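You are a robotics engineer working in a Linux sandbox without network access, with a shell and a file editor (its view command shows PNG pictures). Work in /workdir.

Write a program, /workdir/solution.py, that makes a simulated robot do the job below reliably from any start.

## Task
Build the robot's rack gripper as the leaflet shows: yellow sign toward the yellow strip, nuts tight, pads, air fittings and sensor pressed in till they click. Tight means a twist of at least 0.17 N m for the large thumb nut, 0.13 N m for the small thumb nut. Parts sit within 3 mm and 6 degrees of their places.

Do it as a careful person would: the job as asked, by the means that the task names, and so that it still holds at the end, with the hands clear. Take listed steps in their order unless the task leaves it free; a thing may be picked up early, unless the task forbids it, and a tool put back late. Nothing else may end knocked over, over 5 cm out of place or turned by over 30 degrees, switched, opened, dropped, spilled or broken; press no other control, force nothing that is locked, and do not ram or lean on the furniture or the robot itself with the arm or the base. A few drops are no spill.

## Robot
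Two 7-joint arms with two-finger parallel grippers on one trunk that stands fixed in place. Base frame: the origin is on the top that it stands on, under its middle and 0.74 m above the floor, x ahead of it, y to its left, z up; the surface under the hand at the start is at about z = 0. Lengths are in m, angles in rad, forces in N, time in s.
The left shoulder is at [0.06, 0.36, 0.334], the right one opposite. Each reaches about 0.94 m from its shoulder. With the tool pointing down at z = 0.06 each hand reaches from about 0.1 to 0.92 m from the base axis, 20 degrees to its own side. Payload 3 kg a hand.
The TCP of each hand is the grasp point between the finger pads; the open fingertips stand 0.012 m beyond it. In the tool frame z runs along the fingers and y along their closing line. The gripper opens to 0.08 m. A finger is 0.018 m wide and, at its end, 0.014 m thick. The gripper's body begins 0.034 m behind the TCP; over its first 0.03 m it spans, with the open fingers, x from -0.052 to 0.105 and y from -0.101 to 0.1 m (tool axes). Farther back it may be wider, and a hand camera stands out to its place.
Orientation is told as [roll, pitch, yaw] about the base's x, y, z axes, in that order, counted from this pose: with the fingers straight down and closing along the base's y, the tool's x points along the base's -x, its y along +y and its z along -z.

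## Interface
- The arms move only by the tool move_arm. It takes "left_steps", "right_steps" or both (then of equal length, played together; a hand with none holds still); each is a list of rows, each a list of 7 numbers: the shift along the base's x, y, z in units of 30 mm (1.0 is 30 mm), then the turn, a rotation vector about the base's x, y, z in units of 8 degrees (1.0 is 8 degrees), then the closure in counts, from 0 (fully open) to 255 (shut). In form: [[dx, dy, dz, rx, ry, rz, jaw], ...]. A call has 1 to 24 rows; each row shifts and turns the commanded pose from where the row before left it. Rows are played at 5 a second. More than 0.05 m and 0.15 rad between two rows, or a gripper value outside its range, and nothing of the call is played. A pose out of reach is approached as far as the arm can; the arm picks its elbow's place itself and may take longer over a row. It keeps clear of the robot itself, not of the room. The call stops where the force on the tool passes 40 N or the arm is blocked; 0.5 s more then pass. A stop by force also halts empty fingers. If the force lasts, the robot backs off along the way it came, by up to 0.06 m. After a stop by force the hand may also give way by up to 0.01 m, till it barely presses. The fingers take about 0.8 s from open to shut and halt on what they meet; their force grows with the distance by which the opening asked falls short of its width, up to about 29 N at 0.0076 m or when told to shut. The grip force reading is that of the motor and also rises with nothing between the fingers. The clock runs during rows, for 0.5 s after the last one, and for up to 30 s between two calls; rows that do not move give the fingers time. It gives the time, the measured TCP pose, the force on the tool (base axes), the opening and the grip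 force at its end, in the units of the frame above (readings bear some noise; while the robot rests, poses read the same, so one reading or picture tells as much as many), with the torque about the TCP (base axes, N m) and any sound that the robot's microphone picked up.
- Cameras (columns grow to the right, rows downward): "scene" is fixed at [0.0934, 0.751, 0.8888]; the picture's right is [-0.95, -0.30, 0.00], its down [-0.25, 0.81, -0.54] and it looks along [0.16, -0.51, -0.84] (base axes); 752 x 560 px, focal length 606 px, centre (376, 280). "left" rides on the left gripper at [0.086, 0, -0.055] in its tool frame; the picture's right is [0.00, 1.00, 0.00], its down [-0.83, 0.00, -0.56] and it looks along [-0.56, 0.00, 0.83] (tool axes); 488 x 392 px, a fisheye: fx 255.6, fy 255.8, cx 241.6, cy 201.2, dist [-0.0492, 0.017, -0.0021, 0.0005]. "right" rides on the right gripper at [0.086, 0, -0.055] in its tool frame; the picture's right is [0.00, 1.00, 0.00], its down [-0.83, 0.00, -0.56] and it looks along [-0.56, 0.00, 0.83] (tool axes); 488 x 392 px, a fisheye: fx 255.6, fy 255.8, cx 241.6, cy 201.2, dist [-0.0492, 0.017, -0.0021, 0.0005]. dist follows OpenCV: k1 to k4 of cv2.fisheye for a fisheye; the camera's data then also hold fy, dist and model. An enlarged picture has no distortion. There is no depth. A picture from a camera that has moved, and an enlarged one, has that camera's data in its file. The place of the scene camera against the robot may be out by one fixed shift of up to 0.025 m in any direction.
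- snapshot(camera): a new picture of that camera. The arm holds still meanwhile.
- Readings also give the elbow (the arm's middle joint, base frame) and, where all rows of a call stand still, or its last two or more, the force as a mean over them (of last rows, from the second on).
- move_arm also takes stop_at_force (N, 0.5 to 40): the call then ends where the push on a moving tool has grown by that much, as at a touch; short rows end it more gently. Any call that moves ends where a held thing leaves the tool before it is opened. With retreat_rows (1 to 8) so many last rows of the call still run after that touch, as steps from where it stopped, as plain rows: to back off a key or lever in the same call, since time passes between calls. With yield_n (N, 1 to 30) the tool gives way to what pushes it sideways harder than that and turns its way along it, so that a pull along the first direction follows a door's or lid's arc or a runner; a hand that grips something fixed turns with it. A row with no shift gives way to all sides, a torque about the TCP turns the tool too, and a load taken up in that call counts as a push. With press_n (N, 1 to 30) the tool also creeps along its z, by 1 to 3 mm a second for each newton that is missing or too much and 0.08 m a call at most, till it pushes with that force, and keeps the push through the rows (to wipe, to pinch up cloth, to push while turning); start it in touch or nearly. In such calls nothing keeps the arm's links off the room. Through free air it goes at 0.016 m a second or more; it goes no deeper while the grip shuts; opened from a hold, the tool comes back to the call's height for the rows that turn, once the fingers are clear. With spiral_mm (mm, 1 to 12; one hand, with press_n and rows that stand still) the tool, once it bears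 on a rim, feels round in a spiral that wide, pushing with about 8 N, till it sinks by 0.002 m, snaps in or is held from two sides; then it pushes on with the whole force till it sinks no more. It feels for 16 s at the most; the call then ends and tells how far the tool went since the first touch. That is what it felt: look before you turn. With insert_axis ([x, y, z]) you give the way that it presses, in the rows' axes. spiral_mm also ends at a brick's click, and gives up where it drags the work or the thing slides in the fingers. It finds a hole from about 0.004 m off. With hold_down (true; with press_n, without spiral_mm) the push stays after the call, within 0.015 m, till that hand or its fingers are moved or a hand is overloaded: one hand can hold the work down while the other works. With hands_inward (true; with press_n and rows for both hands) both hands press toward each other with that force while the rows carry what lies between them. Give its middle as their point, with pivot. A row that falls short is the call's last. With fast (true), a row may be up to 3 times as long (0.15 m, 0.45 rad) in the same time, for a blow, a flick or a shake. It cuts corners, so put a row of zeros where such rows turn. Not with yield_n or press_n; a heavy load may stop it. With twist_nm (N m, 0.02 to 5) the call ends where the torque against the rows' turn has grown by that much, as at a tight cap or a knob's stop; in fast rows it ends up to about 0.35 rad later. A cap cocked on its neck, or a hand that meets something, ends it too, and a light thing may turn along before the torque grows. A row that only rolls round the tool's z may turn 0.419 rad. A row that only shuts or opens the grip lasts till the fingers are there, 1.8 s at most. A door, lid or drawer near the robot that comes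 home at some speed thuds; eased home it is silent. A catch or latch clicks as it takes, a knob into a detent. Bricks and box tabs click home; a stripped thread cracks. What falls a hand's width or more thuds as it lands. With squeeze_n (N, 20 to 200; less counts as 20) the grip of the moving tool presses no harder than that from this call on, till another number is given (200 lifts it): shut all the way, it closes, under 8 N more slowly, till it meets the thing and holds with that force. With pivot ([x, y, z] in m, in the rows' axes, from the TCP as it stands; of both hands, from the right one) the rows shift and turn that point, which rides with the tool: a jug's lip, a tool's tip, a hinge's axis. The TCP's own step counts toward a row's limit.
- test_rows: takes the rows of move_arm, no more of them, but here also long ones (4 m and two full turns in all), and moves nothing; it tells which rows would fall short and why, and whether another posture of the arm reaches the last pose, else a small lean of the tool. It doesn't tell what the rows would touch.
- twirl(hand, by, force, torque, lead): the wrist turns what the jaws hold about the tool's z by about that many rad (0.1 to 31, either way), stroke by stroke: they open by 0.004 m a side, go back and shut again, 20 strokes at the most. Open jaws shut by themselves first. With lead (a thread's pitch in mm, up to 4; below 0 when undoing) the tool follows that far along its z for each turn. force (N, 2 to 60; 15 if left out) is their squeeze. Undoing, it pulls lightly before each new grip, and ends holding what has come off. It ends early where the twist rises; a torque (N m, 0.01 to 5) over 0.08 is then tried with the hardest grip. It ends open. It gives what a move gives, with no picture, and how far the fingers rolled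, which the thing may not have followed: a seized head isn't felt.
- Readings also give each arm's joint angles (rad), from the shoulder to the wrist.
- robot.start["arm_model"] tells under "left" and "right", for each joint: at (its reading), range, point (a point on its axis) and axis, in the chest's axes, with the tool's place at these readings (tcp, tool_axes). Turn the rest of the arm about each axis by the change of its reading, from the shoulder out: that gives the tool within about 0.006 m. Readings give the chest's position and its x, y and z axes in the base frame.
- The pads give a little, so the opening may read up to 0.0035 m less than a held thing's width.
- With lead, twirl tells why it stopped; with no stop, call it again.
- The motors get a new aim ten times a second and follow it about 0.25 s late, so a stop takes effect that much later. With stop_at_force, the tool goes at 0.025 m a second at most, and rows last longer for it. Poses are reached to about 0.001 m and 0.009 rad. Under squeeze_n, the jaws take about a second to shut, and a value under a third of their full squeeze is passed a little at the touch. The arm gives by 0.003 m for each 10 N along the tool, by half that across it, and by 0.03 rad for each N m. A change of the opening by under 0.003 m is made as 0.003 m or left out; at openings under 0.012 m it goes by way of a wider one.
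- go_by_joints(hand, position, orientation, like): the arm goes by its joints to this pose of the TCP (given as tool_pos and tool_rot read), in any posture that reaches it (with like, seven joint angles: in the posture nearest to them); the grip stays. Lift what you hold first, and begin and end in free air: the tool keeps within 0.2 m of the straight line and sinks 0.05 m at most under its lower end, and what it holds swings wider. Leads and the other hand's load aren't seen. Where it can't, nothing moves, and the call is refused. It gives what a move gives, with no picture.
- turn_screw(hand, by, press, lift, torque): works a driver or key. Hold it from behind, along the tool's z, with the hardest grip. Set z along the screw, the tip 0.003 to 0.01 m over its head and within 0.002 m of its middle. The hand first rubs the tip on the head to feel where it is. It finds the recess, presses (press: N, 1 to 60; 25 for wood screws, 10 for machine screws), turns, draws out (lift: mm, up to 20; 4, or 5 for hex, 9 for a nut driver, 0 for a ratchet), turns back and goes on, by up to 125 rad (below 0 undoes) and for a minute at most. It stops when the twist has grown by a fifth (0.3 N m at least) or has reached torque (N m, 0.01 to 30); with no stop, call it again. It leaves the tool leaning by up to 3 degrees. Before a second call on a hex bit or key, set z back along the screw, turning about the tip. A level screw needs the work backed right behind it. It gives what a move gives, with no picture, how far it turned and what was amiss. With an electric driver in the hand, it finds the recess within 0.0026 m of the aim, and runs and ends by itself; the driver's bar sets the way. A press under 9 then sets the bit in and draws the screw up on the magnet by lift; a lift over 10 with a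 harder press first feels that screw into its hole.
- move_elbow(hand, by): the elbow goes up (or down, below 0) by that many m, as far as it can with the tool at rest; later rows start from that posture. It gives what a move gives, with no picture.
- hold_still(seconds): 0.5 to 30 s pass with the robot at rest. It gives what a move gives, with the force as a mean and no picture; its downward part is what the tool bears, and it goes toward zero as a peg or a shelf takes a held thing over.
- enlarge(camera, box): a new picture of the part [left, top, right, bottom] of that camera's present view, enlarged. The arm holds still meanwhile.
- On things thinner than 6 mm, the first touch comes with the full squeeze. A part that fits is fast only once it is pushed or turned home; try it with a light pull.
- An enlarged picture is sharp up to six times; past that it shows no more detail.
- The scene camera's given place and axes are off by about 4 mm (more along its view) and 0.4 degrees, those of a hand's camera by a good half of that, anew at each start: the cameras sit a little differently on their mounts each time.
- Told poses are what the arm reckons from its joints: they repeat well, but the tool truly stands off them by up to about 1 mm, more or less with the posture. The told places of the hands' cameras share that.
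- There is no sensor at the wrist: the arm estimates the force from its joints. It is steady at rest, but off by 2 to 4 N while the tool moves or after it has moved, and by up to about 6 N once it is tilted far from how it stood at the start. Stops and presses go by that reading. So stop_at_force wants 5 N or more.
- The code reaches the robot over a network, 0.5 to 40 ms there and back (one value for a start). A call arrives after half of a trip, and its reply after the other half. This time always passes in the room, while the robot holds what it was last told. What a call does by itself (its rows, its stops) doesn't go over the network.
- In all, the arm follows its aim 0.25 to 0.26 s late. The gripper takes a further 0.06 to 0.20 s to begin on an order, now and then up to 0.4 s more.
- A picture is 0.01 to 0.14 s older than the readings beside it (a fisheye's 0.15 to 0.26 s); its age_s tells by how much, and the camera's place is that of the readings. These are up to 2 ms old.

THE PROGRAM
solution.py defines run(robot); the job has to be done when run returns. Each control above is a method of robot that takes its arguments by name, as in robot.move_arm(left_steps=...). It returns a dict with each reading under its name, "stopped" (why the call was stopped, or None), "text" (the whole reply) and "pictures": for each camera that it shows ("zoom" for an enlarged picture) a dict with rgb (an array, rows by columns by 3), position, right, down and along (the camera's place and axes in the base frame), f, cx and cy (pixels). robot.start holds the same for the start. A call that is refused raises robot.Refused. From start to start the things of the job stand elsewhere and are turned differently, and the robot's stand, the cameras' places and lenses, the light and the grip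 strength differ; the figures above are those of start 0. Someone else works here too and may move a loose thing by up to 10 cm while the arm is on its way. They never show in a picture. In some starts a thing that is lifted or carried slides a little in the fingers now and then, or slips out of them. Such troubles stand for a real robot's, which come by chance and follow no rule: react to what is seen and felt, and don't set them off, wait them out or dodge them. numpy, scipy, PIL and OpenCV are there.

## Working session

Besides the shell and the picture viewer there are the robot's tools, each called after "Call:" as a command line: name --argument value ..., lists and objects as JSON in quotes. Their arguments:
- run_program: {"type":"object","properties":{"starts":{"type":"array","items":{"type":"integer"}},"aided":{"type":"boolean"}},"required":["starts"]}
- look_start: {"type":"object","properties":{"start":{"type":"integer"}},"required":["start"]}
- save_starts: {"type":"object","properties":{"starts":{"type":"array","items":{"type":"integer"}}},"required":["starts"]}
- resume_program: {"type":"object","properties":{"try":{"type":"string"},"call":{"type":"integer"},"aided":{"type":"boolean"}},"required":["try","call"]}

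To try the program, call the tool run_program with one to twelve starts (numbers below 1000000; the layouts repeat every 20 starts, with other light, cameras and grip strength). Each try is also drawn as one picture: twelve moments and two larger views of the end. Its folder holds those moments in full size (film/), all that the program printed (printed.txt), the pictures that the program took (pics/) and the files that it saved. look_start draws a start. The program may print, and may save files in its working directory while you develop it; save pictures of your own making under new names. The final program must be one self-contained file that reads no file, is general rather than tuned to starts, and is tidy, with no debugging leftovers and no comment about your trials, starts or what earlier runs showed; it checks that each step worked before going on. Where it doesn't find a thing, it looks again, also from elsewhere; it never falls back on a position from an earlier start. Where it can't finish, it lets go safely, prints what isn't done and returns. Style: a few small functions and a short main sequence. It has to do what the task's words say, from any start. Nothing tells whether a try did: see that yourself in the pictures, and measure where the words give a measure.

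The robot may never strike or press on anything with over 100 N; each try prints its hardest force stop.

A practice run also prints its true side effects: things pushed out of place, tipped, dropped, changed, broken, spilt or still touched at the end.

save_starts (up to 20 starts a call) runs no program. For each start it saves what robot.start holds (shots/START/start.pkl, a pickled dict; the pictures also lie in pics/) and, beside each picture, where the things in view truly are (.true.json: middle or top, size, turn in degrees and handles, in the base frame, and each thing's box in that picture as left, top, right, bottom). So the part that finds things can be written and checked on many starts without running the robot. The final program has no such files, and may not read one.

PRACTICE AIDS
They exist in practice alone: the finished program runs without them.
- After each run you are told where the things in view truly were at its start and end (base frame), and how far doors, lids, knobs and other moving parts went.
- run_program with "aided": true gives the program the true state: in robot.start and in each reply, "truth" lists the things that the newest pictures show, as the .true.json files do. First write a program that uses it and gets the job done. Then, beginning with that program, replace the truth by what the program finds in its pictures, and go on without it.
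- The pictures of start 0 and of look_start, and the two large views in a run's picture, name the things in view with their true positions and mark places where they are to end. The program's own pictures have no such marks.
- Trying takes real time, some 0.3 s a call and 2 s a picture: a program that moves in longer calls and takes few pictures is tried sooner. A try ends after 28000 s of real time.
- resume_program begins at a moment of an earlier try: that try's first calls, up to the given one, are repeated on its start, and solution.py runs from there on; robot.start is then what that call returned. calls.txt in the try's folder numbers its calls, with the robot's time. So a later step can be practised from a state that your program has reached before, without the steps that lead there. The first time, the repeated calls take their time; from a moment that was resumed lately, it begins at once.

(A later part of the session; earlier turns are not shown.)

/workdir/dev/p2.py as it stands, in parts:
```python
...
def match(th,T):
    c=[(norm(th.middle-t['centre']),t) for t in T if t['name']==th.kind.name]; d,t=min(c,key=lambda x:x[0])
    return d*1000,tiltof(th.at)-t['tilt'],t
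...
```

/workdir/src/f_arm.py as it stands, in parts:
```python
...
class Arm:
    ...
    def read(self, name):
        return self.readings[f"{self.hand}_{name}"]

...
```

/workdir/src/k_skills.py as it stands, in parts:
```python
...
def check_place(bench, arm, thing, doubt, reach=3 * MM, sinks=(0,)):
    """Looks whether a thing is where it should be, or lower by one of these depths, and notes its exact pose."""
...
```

Call:
run_program --starts '[1,4,5,8,12]' --aided true

```text
start 1: the program ran to its end; ended at 2562 s after 1654 calls; force stops 0; side effects: none; picture: runs/025_start1/film.png
truly, at the start (base frame, m): tool plate middle [0.367, 0.16, 0.026], turned -86.0 degrees; adapter plate middle [0.412, 0.407, 0.022], turned -88.0 degrees; gripper body middle [0.248, 0.41, 0.041], turned -171.0 degrees; gripper finger middle [0.36, 0.014, 0.035], turned 154.0 degrees; gripper finger middle [0.399, -0.085, 0.035], turned -14.0 degrees; large thumb nut middle [0.189, -0.007, 0.009], turned -84.0 degrees; small thumb nut middle [0.314, -0.131, 0.019], turned -115.0 degrees; finger pad middle [0.398, -0.171, 0.018], turned -146.0 degrees; large thumb nut middle [0.298, 0.034, 0.009], turned 159.0 degrees; small thumb nut middle [0.202, -0.179, 0.008], turned -140.0 degrees; finger pad middle [0.431, 0.017, 0.018], turned 112.0 degrees; green air fitting middle [0.526, -0.186, 0.007], turned -21.0 degrees; red air fitting middle [0.422, -0.216, 0.007], turned -106.0 degrees; rack sensor middle [0.444, -0.15, 0.043], turned -90.0 degrees; gripper leaflet middle [0.652, 0.151, 0.133], turned -89.0 degrees; gripper body board middle [0.342, 0.405, 0.009], turned -88.0 degrees
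truly, at the end (base frame, m): tool plate middle [0.363, 0.161, 0.026], turned -88.0 degrees; adapter plate middle [0.366, 0.161, 0.028], turned -88.0 degrees; gripper body middle [0.366, 0.162, 0.061], turned -88.0 degrees; gripper finger middle [0.331, 0.161, 0.095], turned 92.0 degrees; gripper finger middle [0.401, 0.164, 0.095], turned -87.0 degrees; large thumb nut middle [0.368, 0.103, 0.047], turned -127.0 degrees; small thumb nut middle [0.346, 0.161, 0.088], turned -147.0 degrees; finger pad middle [0.311, 0.16, 0.113], turned 92.0 degrees; large thumb nut middle [0.363, 0.219, 0.047], turned 120.0 degrees; small thumb nut middle [0.386, 0.162, 0.088], turned 109.0 degrees; finger pad middle [0.421, 0.164, 0.113], turned -87.0 degrees; green air fitting middle [0.411, 0.209, 0.043], turned -125.0 degrees; red air fitting middle [0.415, 0.117, 0.043], turned -70.0 degrees; rack sensor middle [0.321, 0.113, 0.053], turned 94.0 degrees; teal scrub top middle [0.484, 0.729, 0.041], its own corners (two of the hem, then the upper outer ends) [[0.37, 0.736, 0.002], [0.501, 0.754, 0.001], [0.384, 0.628, 0.006], [0.413, 0.799, 0.001]], the middle of its top edge [0.617, 0.702, 0.003], 13% lying open
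Mishap: the red air fitting isn't where it should be.
Mishap: no grip is found for the gripper body.
Mishap: the small thumb nut doesn't get tight.
The rack gripper is built.

start 4: the program ran to its end; ended at 2776 s after 1920 calls; force stops 0; side effects: none; picture: runs/025_start4/film.png
truly, at the start (base frame, m): tool plate middle [0.33, 0.191, 0.026], turned 90.0 degrees; adapter plate middle [0.418, 0.465, 0.022], turned -96.0 degrees; gripper body middle [0.267, 0.535, 0.041], turned 107.0 degrees; gripper finger middle [0.395, -0.106, 0.035], turned 94.0 degrees; gripper finger middle [0.366, 0.055, 0.035], turned -93.0 degrees; large thumb nut middle [0.299, -0.003, 0.02], turned 93.0 degrees; small thumb nut middle [0.213, -0.093, 0.008], turned 22.0 degrees; finger pad middle [0.373, -0.026, 0.018], turned 17.0 degrees; large thumb nut middle [0.199, 0.159, 0.009], turned 36.0 degrees; small thumb nut middle [0.249, -0.192, 0.008], turned -22.0 degrees; finger pad middle [0.455, 0.086, 0.01], turned -170.0 degrees; green air fitting middle [0.402, -0.217, 0.007], turned 80.0 degrees; red air fitting middle [0.421, -0.002, 0.018], turned 105.0 degrees; rack sensor middle [0.444, -0.1, 0.043], turned -90.0 degrees; gripper leaflet middle [0.63, 0.122, 0.133], turned -80.0 degrees; finger parts board middle [0.352, -0.04, 0.012], turned -90.0 degrees
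truly, at the end (base frame, m): tool plate middle [0.324, 0.19, 0.026], turned 84.0 degrees; adapter plate middle [0.321, 0.19, 0.028], turned 84.0 degrees; gripper body middle [0.321, 0.19, 0.061], turned 84.0 degrees; gripper finger middle [0.286, 0.194, 0.095], turned 87.0 degrees; gripper finger middle [0.355, 0.186, 0.095], turned -96.0 degrees; large thumb nut middle [0.315, 0.132, 0.047], turned 155.0 degrees; small thumb nut middle [0.341, 0.188, 0.088], turned 170.0 degrees; finger pad middle [0.375, 0.184, 0.113], turned -96.0 degrees; large thumb nut middle [0.327, 0.248, 0.047], turned 43.0 degrees; small thumb nut middle [0.301, 0.193, 0.088], turned -66.0 degrees; finger pad middle [0.266, 0.195, 0.113], turned 85.0 degrees; green air fitting middle [0.269, 0.149, 0.043], turned -131.0 degrees; red air fitting middle [0.279, 0.241, 0.043], turned -4.0 degrees; rack sensor middle [0.373, 0.23, 0.053], turned -97.0 degrees
Mishap: the small thumb nut doesn't get tight.
Mishap: the small thumb nut doesn't get tight.
Mishap: the small thumb nut doesn't get tight.
The rack gripper is built.

start 5: the program ran to its end; ended at 2719 s after 1802 calls; force stops 0; side effects: none; picture: runs/025_start5/film.png
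truly, at the start (base frame, m): tool plate middle [0.348, 0.204, 0.026], turned -81.0 degrees; adapter plate middle [0.417, 0.425, 0.022], turned -96.0 degrees; gripper body middle [0.288, 0.428, 0.041], turned -173.0 degrees; gripper finger middle [0.397, -0.179, 0.024], turned 8.0 degrees; gripper finger middle [0.36, 0.015, 0.035], turned -19.0 degrees; large thumb nut middle [0.205, 0.005, 0.009], turned -179.0 degrees; small thumb nut middle [0.178, -0.098, 0.008], turned 92.0 degrees; finger pad middle [0.369, 0.088, 0.01], turned -171.0 degrees; large thumb nut middle [0.195, -0.038, 0.009], turned 166.0 degrees; small thumb nut middle [0.324, -0.16, 0.009], turned -131.0 degrees; finger pad middle [0.387, -0.035, 0.018], turned -25.0 degrees; green air fitting middle [0.397, -0.075, 0.018], turned -122.0 degrees; red air fitting middle [0.413, 0.015, 0.018], turned 134.0 degrees; rack sensor middle [0.444, -0.1, 0.043], turned -90.0 degrees; gripper leaflet middle [0.634, 0.14, 0.133], turned -79.0 degrees; gripper body board middle [0.348, 0.433, 0.009], turned -96.0 degrees
truly, at the end (base frame, m): tool plate middle [0.345, 0.202, 0.026], turned -82.0 degrees; adapter plate middle [0.348, 0.201, 0.028], turned -83.0 degrees; gripper body middle [0.349, 0.202, 0.061], turned -82.0 degrees; gripper finger middle [0.383, 0.207, 0.095], turned -82.0 degrees; gripper finger middle [0.315, 0.197, 0.095], turned 98.0 degrees; large thumb nut middle [0.341, 0.259, 0.047], turned 29.0 degrees; small thumb nut middle [0.329, 0.199, 0.088], turned -36.0 degrees; finger pad middle [0.403, 0.209, 0.113], turned -82.0 degrees; large thumb nut middle [0.356, 0.144, 0.047], turned -127.0 degrees; small thumb nut middle [0.369, 0.205, 0.088], turned 39.0 degrees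; finger pad middle [0.295, 0.195, 0.113], turned 97.0 degrees; green air fitting middle [0.389, 0.254, 0.043], turned -78.0 degrees; red air fitting middle [0.401, 0.163, 0.043], turned -50.0 degrees; rack sensor middle [0.308, 0.15, 0.053], turned 30.0 degrees
Mishap: the gripper body can't be reached as it lies.
Mishap: the small thumb nut doesn't get tight.
Mishap: the small thumb nut doesn't get tight.
The rack gripper is built.

start 8: the program crashed; ended at 2822 s after 1835 calls; force stops 1, the hardest at 40 N; side effects: pad0 is still touched; picture: runs/025_start8/film.png
truly, at the start (base frame, m): tool plate middle [0.331, 0.11, 0.026], turned -82.0 degrees; adapter plate middle [0.372, 0.33, 0.022], turned -90.0 degrees; gripper body middle [0.231, 0.365, 0.041], turned -84.0 degrees; gripper finger middle [0.354, -0.17, 0.035], turned 148.0 degrees; gripper finger middle [0.301, -0.164, 0.035], turned -149.0 degrees; large thumb nut middle [0.15, 0.002, 0.009], turned -26.0 degrees; small thumb nut middle [0.129, -0.187, 0.008], turned -69.0 degrees; finger pad middle [0.391, -0.021, 0.014], turned -150.0 degrees; large thumb nut middle [0.274, -0.048, 0.02], turned 43.0 degrees; small thumb nut middle [0.237, -0.276, 0.009], turned 0.0 degrees; finger pad middle [0.345, -0.018, 0.007], turned -3.0 degrees; green air fitting middle [0.43, -0.177, 0.007], turned 106.0 degrees; red air fitting middle [0.344, -0.241, 0.018], turned -163.0 degrees; rack sensor middle [0.394, -0.2, 0.043], turned -90.0 degrees; gripper leaflet middle [0.583, 0.098, 0.133], turned -98.0 degrees; finger parts board middle [0.302, -0.14, 0.012], turned -90.0 degrees
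truly, at the end (base frame, m): tool plate middle [0.33, 0.109, 0.026], turned -85.0 degrees; adapter plate middle [0.333, 0.11, 0.028], turned -84.0 degrees; gripper body middle [0.333, 0.109, 0.061], turned -85.0 degrees; gripper finger middle [0.298, 0.106, 0.095], turned 95.0 degrees; gripper finger middle [0.368, 0.113, 0.095], turned -83.0 degrees; large thumb nut middle [0.327, 0.167, 0.047], turned -49.0 degrees; small thumb nut middle [0.313, 0.108, 0.088], turned 132.0 degrees; finger pad middle [0.387, 0.117, 0.134], turned -84.0 degrees; large thumb nut middle [0.338, 0.051, 0.047], turned 102.0 degrees; small thumb nut middle [0.353, 0.111, 0.088], turned -139.0 degrees; finger pad middle [0.278, 0.104, 0.113], turned -85.0 degrees; green air fitting middle [0.375, 0.159, 0.043], turned -73.0 degrees; red air fitting middle [0.384, 0.068, 0.043], turned -89.0 degrees; rack sensor middle [0.29, 0.059, 0.053], turned 57.0 degrees; gripper leaflet middle [0.583, 0.098, 0.133], turned -98.0 degrees; gripper body board middle [0.302, 0.33, 0.009], turned -90.0 degrees
Mishap: the red air fitting slipped out of the hand.
Mishap: there is no room for the hand as the red air fitting now sits in it.
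Mishap: the small thumb nut doesn't get tight.
Mishap: the small thumb nut can't be reached as it lies.
Mishap: the small thumb nut doesn't get tight.
Mishap: the finger pad isn't where it should be.
Mishap: the finger pad isn't where it should be.
Mishap: the finger pad doesn't go onto its seat.
Traceback (most recent call last):
  File "solution.py", line 1838, in run
    build(bench)
    ~~~~~^^^^^^^
  File "solution.py", line 1825, in build
    install("finger pad", finger, 0, 20, 30)
    ~~~~~~~^^^^^^^^^^^^^^^^^^^^^^^^^^^^^^^^^
  File "solution.py", line 1813, in install
    return persist(bench, fasten, KINDS[name], base, flat(x * MM, y * MM, z * MM, yaw))
  File "solution.py", line 1790, in persist
    recover(bench, mishap)
    ~~~~~~~^^^^^^^^^^^^^^^
  File "solution.py", line 1940, in w
    if LAST["tries"] > 4 or name == "recover" and time.time() - T0 > 3300: raise RuntimeError("dev cap")
                                                                           ^^^^^^^^^^^^^^^^^^^^^^^^^^^^^
RuntimeError: dev cap

start 12: the program ran to its end; ended at 2624 s after 1670 calls; force stops 0; side effects: none; picture: runs/025_start12/film.png
truly, at the start (base frame, m): tool plate middle [0.369, 0.202, 0.026], turned -3.0 degrees; adapter plate middle [0.414, 0.426, 0.022], turned -95.0 degrees; gripper body middle [0.256, 0.465, 0.041], turned 122.0 degrees; gripper finger middle [0.394, 0.038, 0.035], turned -153.0 degrees; gripper finger middle [0.357, -0.068, 0.035], turned -27.0 degrees; large thumb nut middle [0.208, 0.023, 0.009], turned 175.0 degrees; small thumb nut middle [0.223, -0.141, 0.008], turned -158.0 degrees; finger pad middle [0.442, -0.165, 0.012], turned -128.0 degrees; large thumb nut middle [0.221, 0.067, 0.009], turned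 -127.0 degrees; small thumb nut middle [0.243, -0.094, 0.019], turned 162.0 degrees; finger pad middle [0.354, -0.143, 0.018], turned 0.0 degrees; green air fitting middle [0.344, -0.017, 0.018], turned -70.0 degrees; red air fitting middle [0.414, -0.036, 0.018], turned 60.0 degrees; rack sensor middle [0.444, -0.1, 0.043], turned -90.0 degrees; gripper leaflet middle [0.641, 0.103, 0.133], turned -89.0 degrees; gripper body board middle [0.344, 0.432, 0.009], turned -95.0 degrees
truly, at the end (base frame, m): tool plate middle [0.369, 0.2, 0.026], turned -3.0 degrees; adapter plate middle [0.368, 0.203, 0.028], turned 177.0 degrees; gripper body middle [0.368, 0.204, 0.061], turned -3.0 degrees; gripper finger middle [0.366, 0.169, 0.095], turned 177.0 degrees; gripper finger middle [0.369, 0.239, 0.095], turned -3.0 degrees; large thumb nut middle [0.311, 0.206, 0.047], turned -64.0 degrees; small thumb nut middle [0.369, 0.224, 0.088], turned 171.0 degrees; finger pad middle [0.37, 0.259, 0.113], turned -2.0 degrees; large thumb nut middle [0.427, 0.201, 0.047], turned 32.0 degrees; small thumb nut middle [0.367, 0.184, 0.088], turned 75.0 degrees; finger pad middle [0.365, 0.149, 0.113], turned 177.0 degrees; green air fitting middle [0.325, 0.252, 0.043], turned 122.0 degrees; red air fitting middle [0.417, 0.248, 0.043], turned -83.0 degrees; rack sensor middle [0.413, 0.154, 0.053], turned 144.0 degrees
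Mishap: the green air fitting slipped out of the hand.
Mishap: the small thumb nut doesn't get tight.
Mishap: the small thumb nut slipped out of the hand.
Mishap: the small thumb nut slipped out of the hand.
Mishap: the small thumb nut slipped out of the hand.
The rack gripper is built.
```

```bash
cd /workdir; cat > dev/nuts.sh <<'EOF'
#!/bin/sh
# nuts.sh run from-regex
grep -E "^(== stroke|####|EXTRA|   check_place.*nut)|heard" /workdir/runs/$1/trace.txt | sed -n "/$2/,/${3:-fasten finger pad}/p" | sed -E 's/ +/ /g; s/ rss.*//; s/ d \[.*\] z/ z/; s/thumb nut//; s/ (0\.[0-9]+ ){4,}/ /; s/^== stroke_arc cpu [0-9.]+/ ARC/; s/t\[[^]]*\]//g' | cut -c1-120 | sed -E -e 's/== stroke cpu [0-9.]+ twist (-?)0\./\1/' | tr '\n' '|' | sed 's/| check/\n check/g; s/|==/\n==/g; s/|###/\n###/g; s/| ARC/\n ARC/g'; echo
EOF
chmod +x dev/nuts.sh; for s in 4 12 8; do echo "--- $s"; dev/nuts.sh 025_start$s "fasten small" | grep -v "z -\?[01]\?[0-9]\.[0-9] "; done
```

```text
--- 4
#### fasten small 
 check_place v115 small  z 84.3 0.87 true[ 0.2 -0.4 0.7] tilt0
 ARC 0.6 right [342.8 191.4 96.5] y-132  .. [342.8 191.4 96.5] y128 
 check_place v116 small  z 84.3 true[ 0.1 -0.4 0.7] tilt0|07|01|-14|14|-03|-08|08|00|16|-01|-02|02|00|-19|-05|-13|16|-12|05|00|02|-08|-21|02|01|-03|-01|-04|-07|-23|00|05|00|-11|-02|08|02|03|03|-03|00|-07|15
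#### recover Trouble("the small  doesn't get tight")
#### fasten small 
 ARC 0.6 right [342.9 191.3 96.5] y-132  .. [342.9 191.3 96.5] y128 
 check_place v117 small  z 80.9 true[-0.8 -1.8 -0.9] tilt0|08|04|08|03|05|05|07|-02|05|-03|-01|06|04|-03|-12|08|-14|-10|04|05|08|09|00|08|-01|07|11|07|01|08|13|10|21|11|-04|11|12|09|-14|-02|04|12|09
#### recover Trouble("the small  doesn't get tight")
#### fasten small 
 ARC 0.7 right [343.8 190.8 96.5] y-132  .. [343.8 190.8 96.5] y133 
 check_place v118 small  z 80.8 true[-0. -0.6 -0.8] tilt0|05|17|02|15|17|16|18|08|15|00|14|19|13|25|15|17|18|32|19
 check_place v119 small  z 78.3 true[ 0.2 -1.4 1.7] tilt0|EXTRA strokes|18|09|18
#### fasten small 
 check_place v131 small  z 84.7 0.88 true[1.2 0.4 0.3] tilt0
 ARC 0.7 right [302.8 192.5 96.5] y-139  .. [302.8 192.5 96.5] y126 
 check_place v132 small  z 83.5 true[0.8 0.4 1.5] tilt0|-01|01|-02|-02|00|00|-02|-01|07|12|06|01|-04|-03|11|01|-01|-02|-09|10|-03|10|-01|-04|-05|09|13|08|26|17|17|02|00|05|01|12|13|-14|12|18|23|26|07|13|15
#### recover Trouble("the small  doesn't get tight")
#### fasten small 
 ARC 0.6 right [303.2 192.6 96.5] y-134  .. [303.2 192.6 96.5] y126 
 check_place v133 small  z 80.8 true[-0.4 -1.4 -0.8] tilt0|15|27|21|-03|20|22
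 check_place v134 small  z 78.5 true[-1.2 -1.1 1.5] tilt0|EXTRA strokes|05|19|27
#### fasten finger pad|
--- 12
#### fasten small 
 check_place v121 small  z 84.9 0.85 true[0.4 1.1 0.1] tilt0
 ARC 0.6 right [367.6 183.9 97.1] y136  .. [367.6 183.9 97.1] y36 
 check_place v122 small  z 84.8 true[0.2 1.1 0.2] tilt0|-01|-01|-02|07|01|01|00|00|01|01|-02|-01|-03|-04|-03|02|-02|03|06|-02|-02|-01|07|18|03|11|07|12|08|06|06|-02|12|13|-02|07|03|14|16|15|-02|15|14
#### recover Trouble("the small  doesn't get tight")
#### fasten small 
 ARC 0.6 right [367.8 184. 97.1] y135  .. [367.8 184. 97.1] y35 
 check_place v123 small  z 80.1 true[-0.2 0.3 -0.1] tilt0|11|18|04|24|17|12|15|17|12|21|-01|13|12|14|11|10|24|18|-05|17|11|07|15|10|04|09|25
 check_place v124 small  z 79.5 true[-0.9 -0.1 0.5] tilt0|EXTRA strokes|04|17|15
#### fasten small 
#### recover Missing('the small  slipped out of the hand')
#### fasten small 
#### recover Missing('the small  slipped out of the hand')
#### fasten small 
#### recover Missing('the small  slipped out of the hand')
#### fasten small 
 check_place v158 small  z 85.2 0.92 true[-0.5 1. -0.2] tilt0
 ARC 0.7 right [369.5 223. 97. ] y137  .. [369.5 223. 97. ] y42 
 check_place v159 small  z 85.1 true[-0.7 0.8 -0.1] tilt0|02|00|02|04|04|02|-06|-04|02|-01|-03|05|03|-04|00|01|-05|-02|-11|-08|-03|-07|-02|18|06|16|20|22|20|18|19
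 check_place v160 small  z 79.7 true[-0.3 0.4 0.3] tilt0|EXTRA strokes|13|18|24
#### fasten finger pad|
--- 8
#### fasten small 
 check_place v132 small  z 85.8 0.91 true[-0.6 0.5 -0.8] tilt0
 ARC 0.8 right [312.6 107.5 97.8] y-123  .. [312.6 107.5 97.8] y137 
 check_place v133 small  z 84.4 true[ 0.1 -0.3 0.6] tilt0|00|02|02|-01|-01|-01|07|-01|-06|-01|00|02|01|00|-08|-01|01|12|-01|00|-01|03|-10|13|03|08|12|08|-11|06|14|06|05|05|02|16|00|-02|14|01|10|09|02
#### recover Trouble("the small  doesn't get tight")
#### fasten small 
 ARC 0.7 right [311.9 108.2 97.8] y-123  .. [311.9 108.2 97.8] y142 
 check_place v134 small  z 80.4 true[-0.1 -0.6 -0.4] tilt0|13|18|15|14|19|09|22|17|18|22|22
 check_place v135 small  z 80.2 true[-0.9 -0.3 -0.2] tilt0|EXTRA strokes|16|18|16
#### fasten small 
#### recover Missing("the small  can't be reached as it lies")
#### fasten small 
 check_place v152 small  z 85.1 0.86 true[ 0.3 -0. -0.1] tilt0
 ARC 0.6 right [350.7 113. 96.9] y-122  .. [350.7 113. 96.9] y138 
 check_place v153 small  z 84.3 true[-0.1 0. 0.7] tilt0|00|-02|-01|-02|-02|-02|03|05|-01|02|05|-02|-02|-01|00|-01|-02|-01|-12|01|-01|01|-01|-03|02|05|04|-03|09|04|03|05|-05|17|08|07|06|04|-04|07|-12|05|20
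#### recover Trouble("the small  doesn't get tight")
#### fasten small 
 ARC 0.6 right [351.1 112.9 96.9] y-122  .. [351.1 112.9 96.9] y138 
 check_place v154 small  z 80.4 true[-0.8 -1.2 -0.4] tilt0|17|13|14|21|31|18|20
 check_place v155 small  z 79.3 true[-0.3 -0.7 0.7] tilt0|EXTRA strokes|28|09|09
#### fasten finger pad|
```

```bash
cd /workdir && cat > dev/st.py <<'EOF'
import re,sys,numpy as np
L=open(f'/workdir/runs/{sys.argv[1]}/trace.txt').read().split('\n'); rounds=[]
for l in L:
    if l.startswith('== stroke_arc'): rounds.append([l[:110]])
    m=re.match(r'\d+ \d+s \S*stroke\S* [lr] \d+ +\[(.*?)\] y(-?\d+) t\[(.*?)\] F \[(.*?)\] Tz (\S+) gap (\S+)',l)
    if m and rounds: rounds[-1].append([*map(float,m[1].split()),float(m[2]),*map(float,m[4].split()),float(m[5]),float(m[6])])
np.set_printoptions(precision=2,suppress=True,linewidth=200)
for k in map(int,sys.argv[2:]):
    r=rounds[k]; print(r[0]); A=np.array(r[1:]); A=A[:len(A)//4*4].reshape(-1,4,9)
    print(' mean over last 12 strokes (back, shut, roll, open): x y z yaw Fx Fy Fz Tz gap'); print(A[-12:].mean(0)); print(' Tz'); print((A[-22:,:,7].T*100).astype(int)); print(' gap',A[-22:,1,8],A[-22:,2,8],sep='\n')
EOF
python3 dev/st.py 025_start4 2 3 4 0; grep -h -m1 "passed its limit" -r runs/0*/trace.txt runs/0*/printed.txt | head -2 | cut -c1-400; grep -h -i -r "twirl" runs/*/printed.txt runs/*/trace.txt | head -5 | cut -c1-500
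```

```text
== stroke_arc cpu 0.3 0.6 right [342.8 191.4  96.5] y-132 t[0 0] .. [342.8 191.4  96.5] y128 t[0 0]
 mean over last 12 strokes (back, shut, roll, open): x y z yaw Fx Fy Fz Tz gap
[[ 342.93  190.7    96.59 -131.83    0.48    0.3    -0.35    0.17   23.85]
 [ 343.61  190.22   96.74 -132.      1.71   -0.91    0.06    0.22   18.2 ]
 [ 342.37  190.22   96.38  128.     -0.77   -2.27    0.43    0.19   18.03]
 [ 342.88  190.71   96.73  127.92    0.7     0.38   -0.09    0.18   23.88]]
 Tz
[[ 14   5  15  24  17  25  10   9  28  13   9  13  11  15  28  22  24   6   5  23  26  27]
 [ 17  10  25  11  20  12  13  19  16  24  24  23  28  40  33  20  19   8  17  18   9  30]
 [ 15 -11  19  14  23  11  19  21   7  24  24  23   9  15  15  23  18  28  19  15  23  20]
 [ 23  10  17  13  26  12  23  28  30  24  19  23  20  17   7  21  15  25  22  15  30   5]]
 gap
[18.2 18.2 18.2 18.2 18.2 18.2 18.2 18.2 18.2 18.2 18.2 18.2 18.2 18.2 18.2 18.2 18.2 18.2 18.2 18.2 18.2 18.2]
[18.2 17.5 17.5 17.5 17.5 17.8 17.8 17.8 17.8 17.8 17.8 17.8 17.8 17.8 17.8 18.2 18.2 18.2 18.2 18.2 18.2 18.2]
== stroke_arc cpu 0.1 0.6 right [342.9 191.3  96.5] y-132 t[0 0] .. [342.9 191.3  96.5] y128 t[0 0]
 mean over last 12 strokes (back, shut, roll, open): x y z yaw Fx Fy Fz Tz gap
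[[ 343.82  190.15   96.7  -131.67   -0.18   -0.56    0.61    0.17   24.15]
 [ 343.96  190.01   96.73 -132.      1.07   -0.05    0.47    0.28   18.2 ]
 [ 343.31  189.62   96.04  127.92   -1.08   -2.28    0.13    0.35   18.2 ]
 [ 343.74  190.03   96.42  127.92    0.77    0.37   -0.14    0.29   24.1 ]]
 Tz
[[19 30 28 16 26 23 20 22 20 20 13 20 15 17  9 30 23 11 30 16 10 15]
 [26 24 33 20 27 28 36 22 43 28 27 28 30 24 14 51 17 33 30 37 30 19]
 [31 25 38 28 28 51 33 32 38 38 32 40 53 16 36 40 41 27 34 30 34 42]
 [22 25 30 30 22 40 26 31 30 25 22 19 42 20 25 28 32 41 36 26 22 33]]
 gap
[18.2 18.2 18.2 18.2 18.2 18.2 18.2 18.2 18.2 18.2 18.2 18.2 18.2 18.2 18.2 18.2 18.2 18.2 18.2 18.2 18.2 18.2]
[18.2 18.2 18.2 18.2 18.2 18.2 18.2 18.2 18.2 18.2 18.2 18.2 18.2 18.2 18.2 18.2 18.2 18.2 18.2 18.2 18.2 18.2]
== stroke_arc cpu 0.1 0.7 right [343.8 190.8  96.5] y-132 t[0 0] .. [343.8 190.8  96.5] y133 t[0 0]
 mean over last 12 strokes (back, shut, roll, open): x y z yaw Fx Fy Fz Tz gap
[[ 343.45  189.83   96.91 -132.17   -1.56   -2.2     0.96    0.1    24.1 ]
 [ 344.08  189.25   96.68 -132.5    -0.8    -3.93    1.22    0.15   17.93]
 [ 343.37  188.96   95.91  133.     -1.21   -4.47   -0.03    0.38   18.2 ]
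 [ 343.48  189.27   96.12  132.83    0.76    0.24   -0.19    0.2    24.1 ]]
 Tz
[[42 10 19 11 22 14 18 18 12 19 12 17 10  9 -9  8  7 10 16 23  3 12]
 [38 26 19 30 33 18 30 26 14 17 -1 16 27 -1 23 12 12 14 28 40  4  7]
 [40 38 27 28 38 56 48 31 40 23 38 48 40 43 16 32 45 37 44 37 33 46]
 [35 21 25 13 21 40 30 23 25 23 24 28 27 18  1 15 27  5 25 19 24 28]]
 gap
[18.2 18.2 18.2 18.2 18.2 18.2 18.2 18.2 18.2 18.2 18.2 18.2 18.2 18.2 17.8 17.8 17.8 17.8 17.8 17.8 17.8 17.8]
[18.2 18.2 18.2 18.2 18.2 18.2 18.2 18.2 18.2 18.2 18.2 18.2 18.2 18.2 18.2 18.2 18.2 18.2 18.2 18.2 18.2 18.2]
== stroke_arc cpu 0.5 0.9 right [327.1 133.3  57.1] y132 t[0 0] .. [327.1 133.3  57.1] y47 t[0 0]
 mean over last 12 strokes (back, shut, roll, open): x y z yaw Fx Fy Fz Tz gap
[[327.16 132.67  57.77 131.92   0.17   0.43  -0.14   0.09  29.47]
 [325.85 131.56  57.43 131.75  -3.02  -2.6    0.43   0.14  22.54]
 [326.57 132.69  57.53  46.92  -1.94   0.08   0.61   0.25  22.05]
 [327.01 132.56  57.48  46.75   0.11   0.48  -0.     0.09  29.47]]
 Tz
[[ 10   1   9  11  -5  16  10  16   8  -3  11  16  14   4   8 -14  26   6  16  -3   4  16]
 [ 10  10  16  11   0   2   6   8  13  16  31   0  27   5   6   3   0  18  36   9  21  14]
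 [ 13  -6  -6   3  -7  14   7  16  38  47  18  11  23  33  17  36  15  27  38  50  33   4]
 [  6  14  12  12   4   4  -6  14  18   0  -3  -1   0  27  10  10   7  17  11  10  25   0]]
 gap
[22.8 23.1 23.1 23.1 23.1 22.8 22.4 21.8 21.8 23.1 23.1 22.8 22.8 22.8 22.8 22.4 22.4 22.4 22.4 22.4 22.1 22.1]
[22.8 23.1 23.1 23.1 23.1 22.8 22.4 21.8 23.1 22.8 22.4 22.4 22.4 22.1 22.1 22.1 22.1 21.8 21.8 21.8 21.8 21.8]
444 729s w>mount>tighten>stroke l 6 {'twist_nm': 0.3} [378.3 250.5  61. ] y89 t[0 0] F [-2.7  2.4 -2.4] Tz -0.02 gap 21.8 q  STOP stopped in row 5 (left hand): the force on the tool passed its limit at 40 N (the readings are from after the  
194 410s fetch>take>travel>move l 24  [640.8 393.3 353.5] y-62 t[ 0 22] F [-0.7 -0.6 -0.4] Tz 0.0 gap 28.1 q[-0.5  0.2  0.6  1.7 -0.4  1.4 -0.9]  STOP the force on the tool passed its limit at 51 N (the readings are from 
[twirl] t=258.5 left [389.7 137.5  66.5] F=[-0.9, 0.9, -1.1] T=[-0.02, -0.12, -0.03] gap=36.3 gf=0.1 stop=None ['stops so far: 1, the hardest at 40 N', 'fingers rolled: 6.283', 'strokes: 3'] {'stops so far': '1, the hardest at 40 N', 'fingers rolled': 6.283, 'strokes': 3}
[twirl 34.673947003281306] t=503.2 left [396.3 132.3  61.7] F=[0.3, 1.6, -2.0] T=[-0.14, 0.16, -0.2] gap=12.3 gf=0.2 stop= ['fingers rolled: 0.593', 'strokes: 1']
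```

```bash
cd /workdir && wc -l src/*.py && cat dev/build.sh && ls runs | tail -20
```

```text
  103 src/a_base.py
  130 src/b_shape.py
  161 src/c_parts.py
   85 src/d_kin.py
  222 src/e_vision.py
  205 src/f_arm.py
   67 src/g_room.py
  125 src/h_bench.py
  211 src/i_find.py
  171 src/j_plan.py
  159 src/k_skills.py
  207 src/l_job.py
 1846 total
#!/bin/sh
# build.sh [extra files...] : src/*.py (or $SRC) + extras -> solution.py
cd /workdir
cat ${SRC:-src/*.py} "$@" > solution.py && python3 -m py_compile solution.py && wc -l solution.py
021_start119
022_start0
023_start0
023_start1
023_start2
023_start3
024_start0
024_start1
024_start12
024_start13
024_start2
024_start3
024_start7
024_start9
025_start1
025_start12
025_start4
025_start5
025_start8
tmp
```

```bash
cd /workdir && cat src/k_skills.py
```

```text
# ---------------------------------------------------------------- taking a part and putting it somewhere

SLIPS = [np.zeros(6)] + [side * np.array(slip) for side in SIDES
                         for slip in ((3 * MM, 0, 0, 0, 0, 0), (0, 0, 3 * MM, 0, 0, 0), (0, 0, 0, 0, 0.25, 0))]


def span_for(thing):
    return min(0.2, max(0.07, 3 * thing.shape.radius))


def hover(bench, arm, tool, least=30 * MM, over=0.0):
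    """The pose straight over another at which the hand and its load are well clear of everything and of a height."""
    points = carry(tool, arm.outline())
    return shifted(tool, Z * max(least, 10 * MM - min(bench.relief().room(points, 7), points[:, 2].min() - over)))


def lift(bench, arm, least=30 * MM):
    arm.move(hover(bench, arm, arm.tool, least), step=12 * MM)


def measure(bench, view, thing, reach, doubt, start=None):
    """Where a view shows a thing to be, and how well it bears that out."""
    view = view.behind([other for other in bench.things if other is not thing and other.kind.name in KINDS
                        and not (other.fitted and thing is bench.work)])
    at = fit(thing.shape, thing.at, [view], reach, doubt, start=start)
    return at, share_borne_out(thing.shape, at, view)


def check_place(bench, arm, thing, doubt, reach=3 * MM, sinks=(0,)):
    """Looks whether a thing is where it should be, or lower by one of these depths, and notes its exact pose."""
    view = arm.picture(thing.middle, span_for(thing))
    fits = [measure(bench, view, thing, reach, doubt, shifted(thing.at, -Z * sink)) for sink in sinks]
    at, share = max(fits, key=lambda fit: fit[1])
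    if share < 0.42:
        raise Missing(thing)
    thing.at = at


def check_hold(bench, arm, view=None):
    """Notes how the held part sits between the fingers; since it was first seen there it may have slid or swung."""
    thing, first = arm.held, arm.first_hold is None
    view = view or arm.picture(carry(arm.tool @ arm.hold, thing.shape.middle), span_for(thing))
    axes = np.kron(np.eye(2), view.tool[:3, :3])
    latest, thing.at = view.tool @ arm.hold, view.tool @ (arm.hold if first else arm.first_hold)
    spread = axes @ np.diag([MM if first else 0.4 * MM, 0.5 * MM, 0.8 * MM, 0.03, 0.1, 0.03]) ** 2 @ axes.T
    spread[2, 2] += (0 if first else 1.5 * MM) ** 2
    fits = [measure(bench, view, thing, 2 * MM, np.linalg.inv(spread), nudged(latest, axes @ slip, view.tool[:3, 3]))
            for slip in SLIPS]
    thing.at, share = fits[np.argmax([share + 0.05 * (number == 0) for number, (_, share) in enumerate(fits)])]
    if share < 0.45:
        raise Trouble(f"the {thing.kind.name} doesn't sit in the hand as it should")
    arm.hold = inverse(view.tool) @ thing.at
    arm.first_hold = arm.hold if first else arm.first_hold


def check_work(bench, view, reach):
    """Notes where the work now stands, as the arm that took this view reckons places."""
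    at, share = measure(bench, view, bench.work, reach, (reach / 2, reach / 2, reach / 4, 0.001, 0.001, 3 * reach))
    if share < 0.4:
        raise Missing(bench.plate)
    bench.place_work(at)


def lower(arm, goal, step=1.5 * MM):
    """Goes gently down to a pose or till something bears the load; gives the height that is left."""
    for _ in range(2):
        if (arm.tool - goal)[2, 3] > 1.2 * MM:
            arm.move(shifted(goal, -2 * MM * Z), step=step, stop_at_force=9)
    return (arm.tool - goal)[2, 3]


def come_down(arm, tool, thing):
    """Lowers the open hand round a thing."""
    for step in (4 * MM, 2 * MM):
        stopped = arm.move(tool, step=step, stop_at_force=12)["stopped"]
        if (arm.tool - tool)[2, 3] < (2 if stopped else 4) * MM:
            return arm.settle(tool, tolerance=0.7 * MM, tries=2)
    arm.shun(tool)
    raise Missing(thing, "can't be reached as it lies")


def shut_on(arm, thing, width):
    opening = arm.gap
    arm.grip(0)
    if not -4 * MM < arm.gap - width < 2 * MM:
        arm.grip(opening)
        raise Missing(thing)


def take(bench, move):
    arm, thing = move.arm, move.thing
    bench.use(arm)
    arm.grip(move.opening)
    bench.travel(arm, hover(bench, arm, thing.at @ move.grip, over=thing.top), SAFE_HEIGHT, [thing.at @ move.grip])
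    check_place(bench, arm, thing, (2 * MM, 2 * MM, 0.7 * MM if thing.kind.small else 2 * MM, 0.03, 0.03, 0.05),
                3 * MM if thing.kind.small else 6 * MM)
    come_down(arm, thing.at @ move.grip, thing)
    shut_on(arm, thing, move.width)
    seen = inverse(arm.tool) @ thing.at
    arm.held, arm.origin = thing, arm.tool
    arm.hold, arm.first_hold = shifted(seen, -Y * (seen @ move.grip)[1, 3]), None
    lift(bench, arm)
    check_hold(bench, arm)


def let_go(bench, arm):
    """Opens the hand as far as there is room, and lifts it off."""
    opening = tightness(bench.relief(), arm.tool, arm.gap + MM)[1]
    arm.release()
    arm.grip(opening or max(arm.gap + 7 * MM, 13 * MM))
    lift(bench, arm)


def set_down(bench, move):
    arm, tool = move.arm, move.goal @ inverse(move.arm.hold)
    bench.travel(arm, hover(bench, arm, tool, 25 * MM), then=[tool])
    check_hold(bench, arm)
    tool = move.goal @ inverse(arm.hold)
    arm.move(shifted(tool, 8 * MM * Z), step=12 * MM)
    lower(arm, tool)
    let_go(bench, arm)
    move.thing.at = toppled(move.thing.kind, move.goal)


def put_back(bench, arm):
    """Lays what the hand holds where it was taken from."""
    lift(bench, arm)
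    bench.travel(arm, hover(bench, arm, arm.origin), then=[arm.origin])
    arm.move(shifted(arm.origin, 10 * MM * Z), step=4 * MM, stop_at_force=12)
    lower(arm, arm.origin)
    let_go(bench, arm)


def line_up(bench, arm, base, place, rise):
    """Brings the held part just over its place on the base, by eye; gives the tool pose at which it is home."""
    def home():
        return base.at @ place @ inverse(arm.hold)

    thing = arm.held
    above = hover(bench, arm, shifted(home(), Z * rise), 15 * MM, bench.work.top)
    bench.travel(arm, above, then=[home()])
    check_work(bench, arm.picture(bench.plate.middle, 0.24), 6 * MM)
    for clearance in (8 * MM, 2 * MM, 2 * MM):
        before = home()
        if arm.move(shifted(before, Z * (rise + clearance)), step=4 * MM, stop_at_force=15)["stopped"]:
            raise Blocked(f"something is in the way of the {thing.kind.name}")
        view = arm.picture(carry(base.at @ place, Z * (rise + thing.shape.middle[2] / 2)), span_for(thing) + 0.02)
        check_hold(bench, arm, view)
        check_work(bench, view, 2 * MM)
        if base is not bench.plate:
            base.at = levelled(measure(bench, view, base, MM, (0.5 * MM,) * 3 + (0.001, 0.001, 0.01))[0], base.at[2, 3])
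        if not bench.relief().admits(shifted(home(), MM * Z), arm.gap, 0):
            raise Trouble(f"there is no room for the hand as the {thing.kind.name} now sits in it")
        if clearance < 3 * MM and norm(carry(before, arm.hold[:3, 3]) - carry(home(), arm.hold[:3, 3])) < 0.7 * MM:
            break
    arm.settle(shifted(home(), Z * (rise + MM)), arm.hold[:3, 3])
    return home()
```

```bash
cd /workdir && cat src/l_job.py
```

```text
# ---------------------------------------------------------------- fitting the parts

NUT_SINKS = np.arange(-2, 8, 1.5) * MM


def slide_on(arm, goal):
    """Lowers the held part into or over its seat as far as it goes by itself, feeling for the way if need be."""
    if lower(arm, goal) < 2.2 * MM:
        return True
    arm.stay(3, press_n=8, spiral_mm=4, insert_axis=[0, 0, -1])
    aside = (arm.tool - goal)[:3, 3] * (1, 1, 0)
    return norm(aside) < 4 * MM and lower(arm, shifted(goal, aside)) < 2.2 * MM


def press_home(arm, home):
    """Pushes straight down, harder and harder, till there is a click; without one, tries the part by a light pull."""
    for force in (28, 35):
        if arm.clicks == 0:
            arm.move(shifted(arm.tool, -16 * MM * Z), step=MM, stop_at_force=force - max(0.0, arm.read("force")[2]))
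    if arm.clicks == 0:
        arm.move(shifted(arm.tool, 12 * MM * Z), step=MM, stop_at_force=10 + max(0.0, arm.read("force")[2]))
    return arm.clicks > 0 or (arm.tool - home)[2, 3] < 2 * MM and arm.read("force")[2] < -3


def put_on(bench, arm, base, place):
    """Sets the held part on its seat, and presses it in if it is a push fit."""
    kind, arm.clicks = arm.held.kind, 0
    rise, proud = WAYS[kind.shape]
    for _ in range(3):
        home = line_up(bench, arm, base, place, rise)
        if slide_on(arm, shifted(home, Z * proud)) and (kind.shape not in PUSH_FITS or press_home(arm, home)) or arm.clicks:
            return let_go(bench, arm)
        arm.move(shifted(arm.tool, Z * (home[2, 3] + rise + 6 * MM - arm.tool[2, 3])), step=6 * MM)
    arm.shun(home)
    raise Trouble(f"the {kind.name} doesn't go onto its seat")


def stroke_arc(bench, nut, top, width):
    """The arm, and its poses over the widest clockwise stroke round a nut for which there is room."""
    relief, options = bench.relief(nut), []
    for arm, height in product(bench.arms, (1, 2.5, 4)):
        yaws = arm.middle_yaw(nut.middle) + np.arange(140, -141, -5) * DEG
        poses = [pose((*nut.at[:2, 3], top + height * MM), lean(yaw)) for yaw in yaws]
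        costs = np.array([arm.strain(at) if relief.admits(at, width + 5 * MM) else np.inf for at in poses])
        costs += height / 20 + 0.2 * (arm is not bench.busy)
        options += [(costs[first:last].max() + 12 / (last - first), arm, poses[first:last])
                    for last in range(len(yaws) + 1) for first in range(max(0, last - 31), last - 4)]
    return min(options, key=lambda option: option[0])


def stroke(arm, nut, poses, width):
    """Grips a nut at the start of an arc and turns it to the end; gives the twist that the fingers then let go of."""
    start, end = (heading(at[:, 0]) for at in (poses[0], poses[-1]))
    arm.play(arm.roll(wrap(start - heading(arm.tool[:, 0]))))
    shut_on(arm, nut, width)
    arm.play(arm.roll(wrap(end - start)))
    twist = arm.read("wrist_torque")[2]
    arm.grip(width + 5 * MM)
    return twist - arm.read("wrist_torque")[2]


def reach_for_nut(bench, nut, top, width):
    """Sets an open hand round a nut; gives the arm and the poses of its stroke."""
    for _ in range(8):
        cost, arm, poses = stroke_arc(bench, nut, top, width)
        if cost < np.inf and bench.reaches(arm, poses[0], poses[-1]):
            arm.grip(width + 5 * MM)
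            bench.travel(arm, hover(bench, arm, poses[0], 20 * MM), then=poses[::3])
            check_place(bench, arm, nut, (MM, MM, 4 * MM, 0.03, 0.03, 0.01), 2 * MM, NUT_SINKS)
            come_down(arm, shifted(poses[0], (nut.at - poses[0])[:3, 3] * (1, 1, 0)), nut)
            return arm, poses
    raise Trouble(f"there is no room to turn the {nut.kind.name}")


def tighten(bench, nut, seat):
    """Turns a nut down, stroke by stroke, till several strokes have ended with ample twist and it is at its seat."""
    width, height = np.ptp(nut.shape.corners, axis=0)[1:]
    arm, poses = reach_for_nut(bench, nut, seat[2, 3] + height, width)
    firm = 0
    for _ in range(round(75 / (5 * DEG * (len(poses) - 1)))):
        firm += stroke(arm, nut, poses, width) > TIGHT[nut.shape] + 0.05
        if firm == 4:
            check_place(bench, arm, nut, (0.3 * MM, 0.3 * MM, 4 * MM, 0.003, 0.003, 0.01), 2 * MM, NUT_SINKS)
            if (nut.at - seat)[2, 3] < 2.5 * MM:
                return lift(bench, arm)
            firm = 0
    raise Trouble(f"the {nut.kind.name} doesn't get tight")


def fetch(bench, kind, seat):
    """Gets a part of this kind into a hand, by a grip that can bring it to the seat."""
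    for regrips in range(6):
        move = next_move(bench, kind, seat, regrips < 3)
        take(bench, move)
        if norm((move.goal - seat)[:3, 3]) < MM:
            return move
        set_down(bench, move)
    raise Trouble(f"the {kind.name} can't be brought into a handy stance")


def is_seated(part, seat):
    """Whether a part lies on its seat; a nut may still stand high on its stud."""
    proud = np.clip((part.at - seat)[2, 3], 0, WAYS[part.shape][1] + MM) * (part.shape in NUTS)
    return apart(part.kind, part.at, shifted(seat, Z * proud)) < 2.5 * MM


def mount(bench, kind, base, place):
    """Takes a part to its place on a base; gives the part once a click or a picture shows that it is there."""
    move = fetch(bench, kind, base.at @ place)
    arm, part = move.arm, move.thing
    put_on(bench, arm, base, place @ kind.twins[norm((base.at @ place @ kind.twins - move.goal)[:, :3, 0]).argmin()])
    part.at = shifted(base.at @ place, Z * WAYS[kind.shape][1] * (kind.shape in NUTS))
    if kind.shape not in PUSH_FITS:
        check_place(bench, arm, part, (MM, MM, 3 * MM if kind.small else 0.5 * MM, 0.01, 0.01, 0.03))
        if not is_seated(part, base.at @ place):
            raise Missing(part)
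    return part


def free_hands(bench):
    """Lays down what the hands hold and lifts them clear; gives the things that were in them."""
    things = [arm.held for arm in bench.arms if arm.held]
    for arm in bench.arms:
        if arm.held and arm.gap > 2 * MM:
            put_back(bench, arm)
        arm.release()
        lift(bench, arm, 0)
        arm.grip(OPEN / 2)
    return things


def recover(bench, trouble):
    """Frees the hands, and finds again whatever has gone astray."""
    strays = free_hands(bench) + ([trouble.thing] if isinstance(trouble, Missing) else [])
    for thing in strays:
        if thing is not bench.plate:
            bench.forget([thing])
            inspect(bench, thing.middle, thing.kind)
    if bench.plate in strays or bench.lacks() or isinstance(trouble, Blocked):
        survey(bench, np.append(np.random.default_rng().uniform(-0.03, 0.03, 2), 0))


def persist(bench, step, *arguments):
    """Does a step, and after each mishap sets things right and tries it again."""
    mishap = None
    for _ in range(8):
        try:
            if mishap:
                recover(bench, mishap)
            return step(bench, *arguments)
        except Trouble as trouble:
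            print(f"Mishap: {trouble}.")
            mishap = trouble
    raise mishap


def fasten(bench, kind, base, place):
    """Makes a part of this kind a part of the work."""
    seated = [part for part in bench.loose(kind) if kind.shape not in PUSH_FITS and is_seated(part, base.at @ place)]
    part = seated[0] if seated else mount(bench, kind, base, place)
    if kind.shape in NUTS:
        tighten(bench, part, base.at @ place)
    seat = base.at @ place
    part.at = seat if len(kind.twins) == ROUND else levelled(part.at, seat[2, 3])
    bench.add_to_work(part)
    return part


def build(bench):
    """The leaflet's steps. A part's place on its base is given in mm."""
    def install(name, base, x, y, z, yaw=0.0):
        return persist(bench, fasten, KINDS[name], base, flat(x * MM, y * MM, z * MM, yaw))

    for name, colour in (("red air fitting", "red"), ("green air fitting", "green"), ("rack sensor", "orange")):
        install(name, bench.plate, *SOCKETS[colour], 25.5)
    install("adapter plate", bench.plate, 0, 0, 24.3)
    body = install("gripper body", bench.plate, 0, 0, 32.3)
    for side in SIDES:
        install("large thumb nut", bench.plate, 58 * side, 0, 38.3)
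    fingers = [install("gripper finger", body, 0, 35 * side, 40, (1 - side) * 90 * DEG) for side in SIDES]
    for side in SIDES:
        install("small thumb nut", body, 0, 20 * side, 48)
    for finger in fingers:
        install("finger pad", finger, 0, 20, 30)


def withdraw(bench):
    free_hands(bench)
    for arm in bench.arms:
        bench.park(arm)


def run(robot):
    bench = Bench(robot)
    try:
        persist(bench, survey)
        build(bench)
        print("The rack gripper is built.")
    except Trouble as trouble:
        left = [kind.name for kind in KINDS.values() if kind.clamps and len(bench.fitted(kind)) < kind.count]
        print(f"The rack gripper isn't finished, as {trouble}. Still to be fitted: {', '.join(left)}.")
    try:
        withdraw(bench)
    except Trouble as trouble:
        print(f"The hands aren't parked, as {trouble}.")
```

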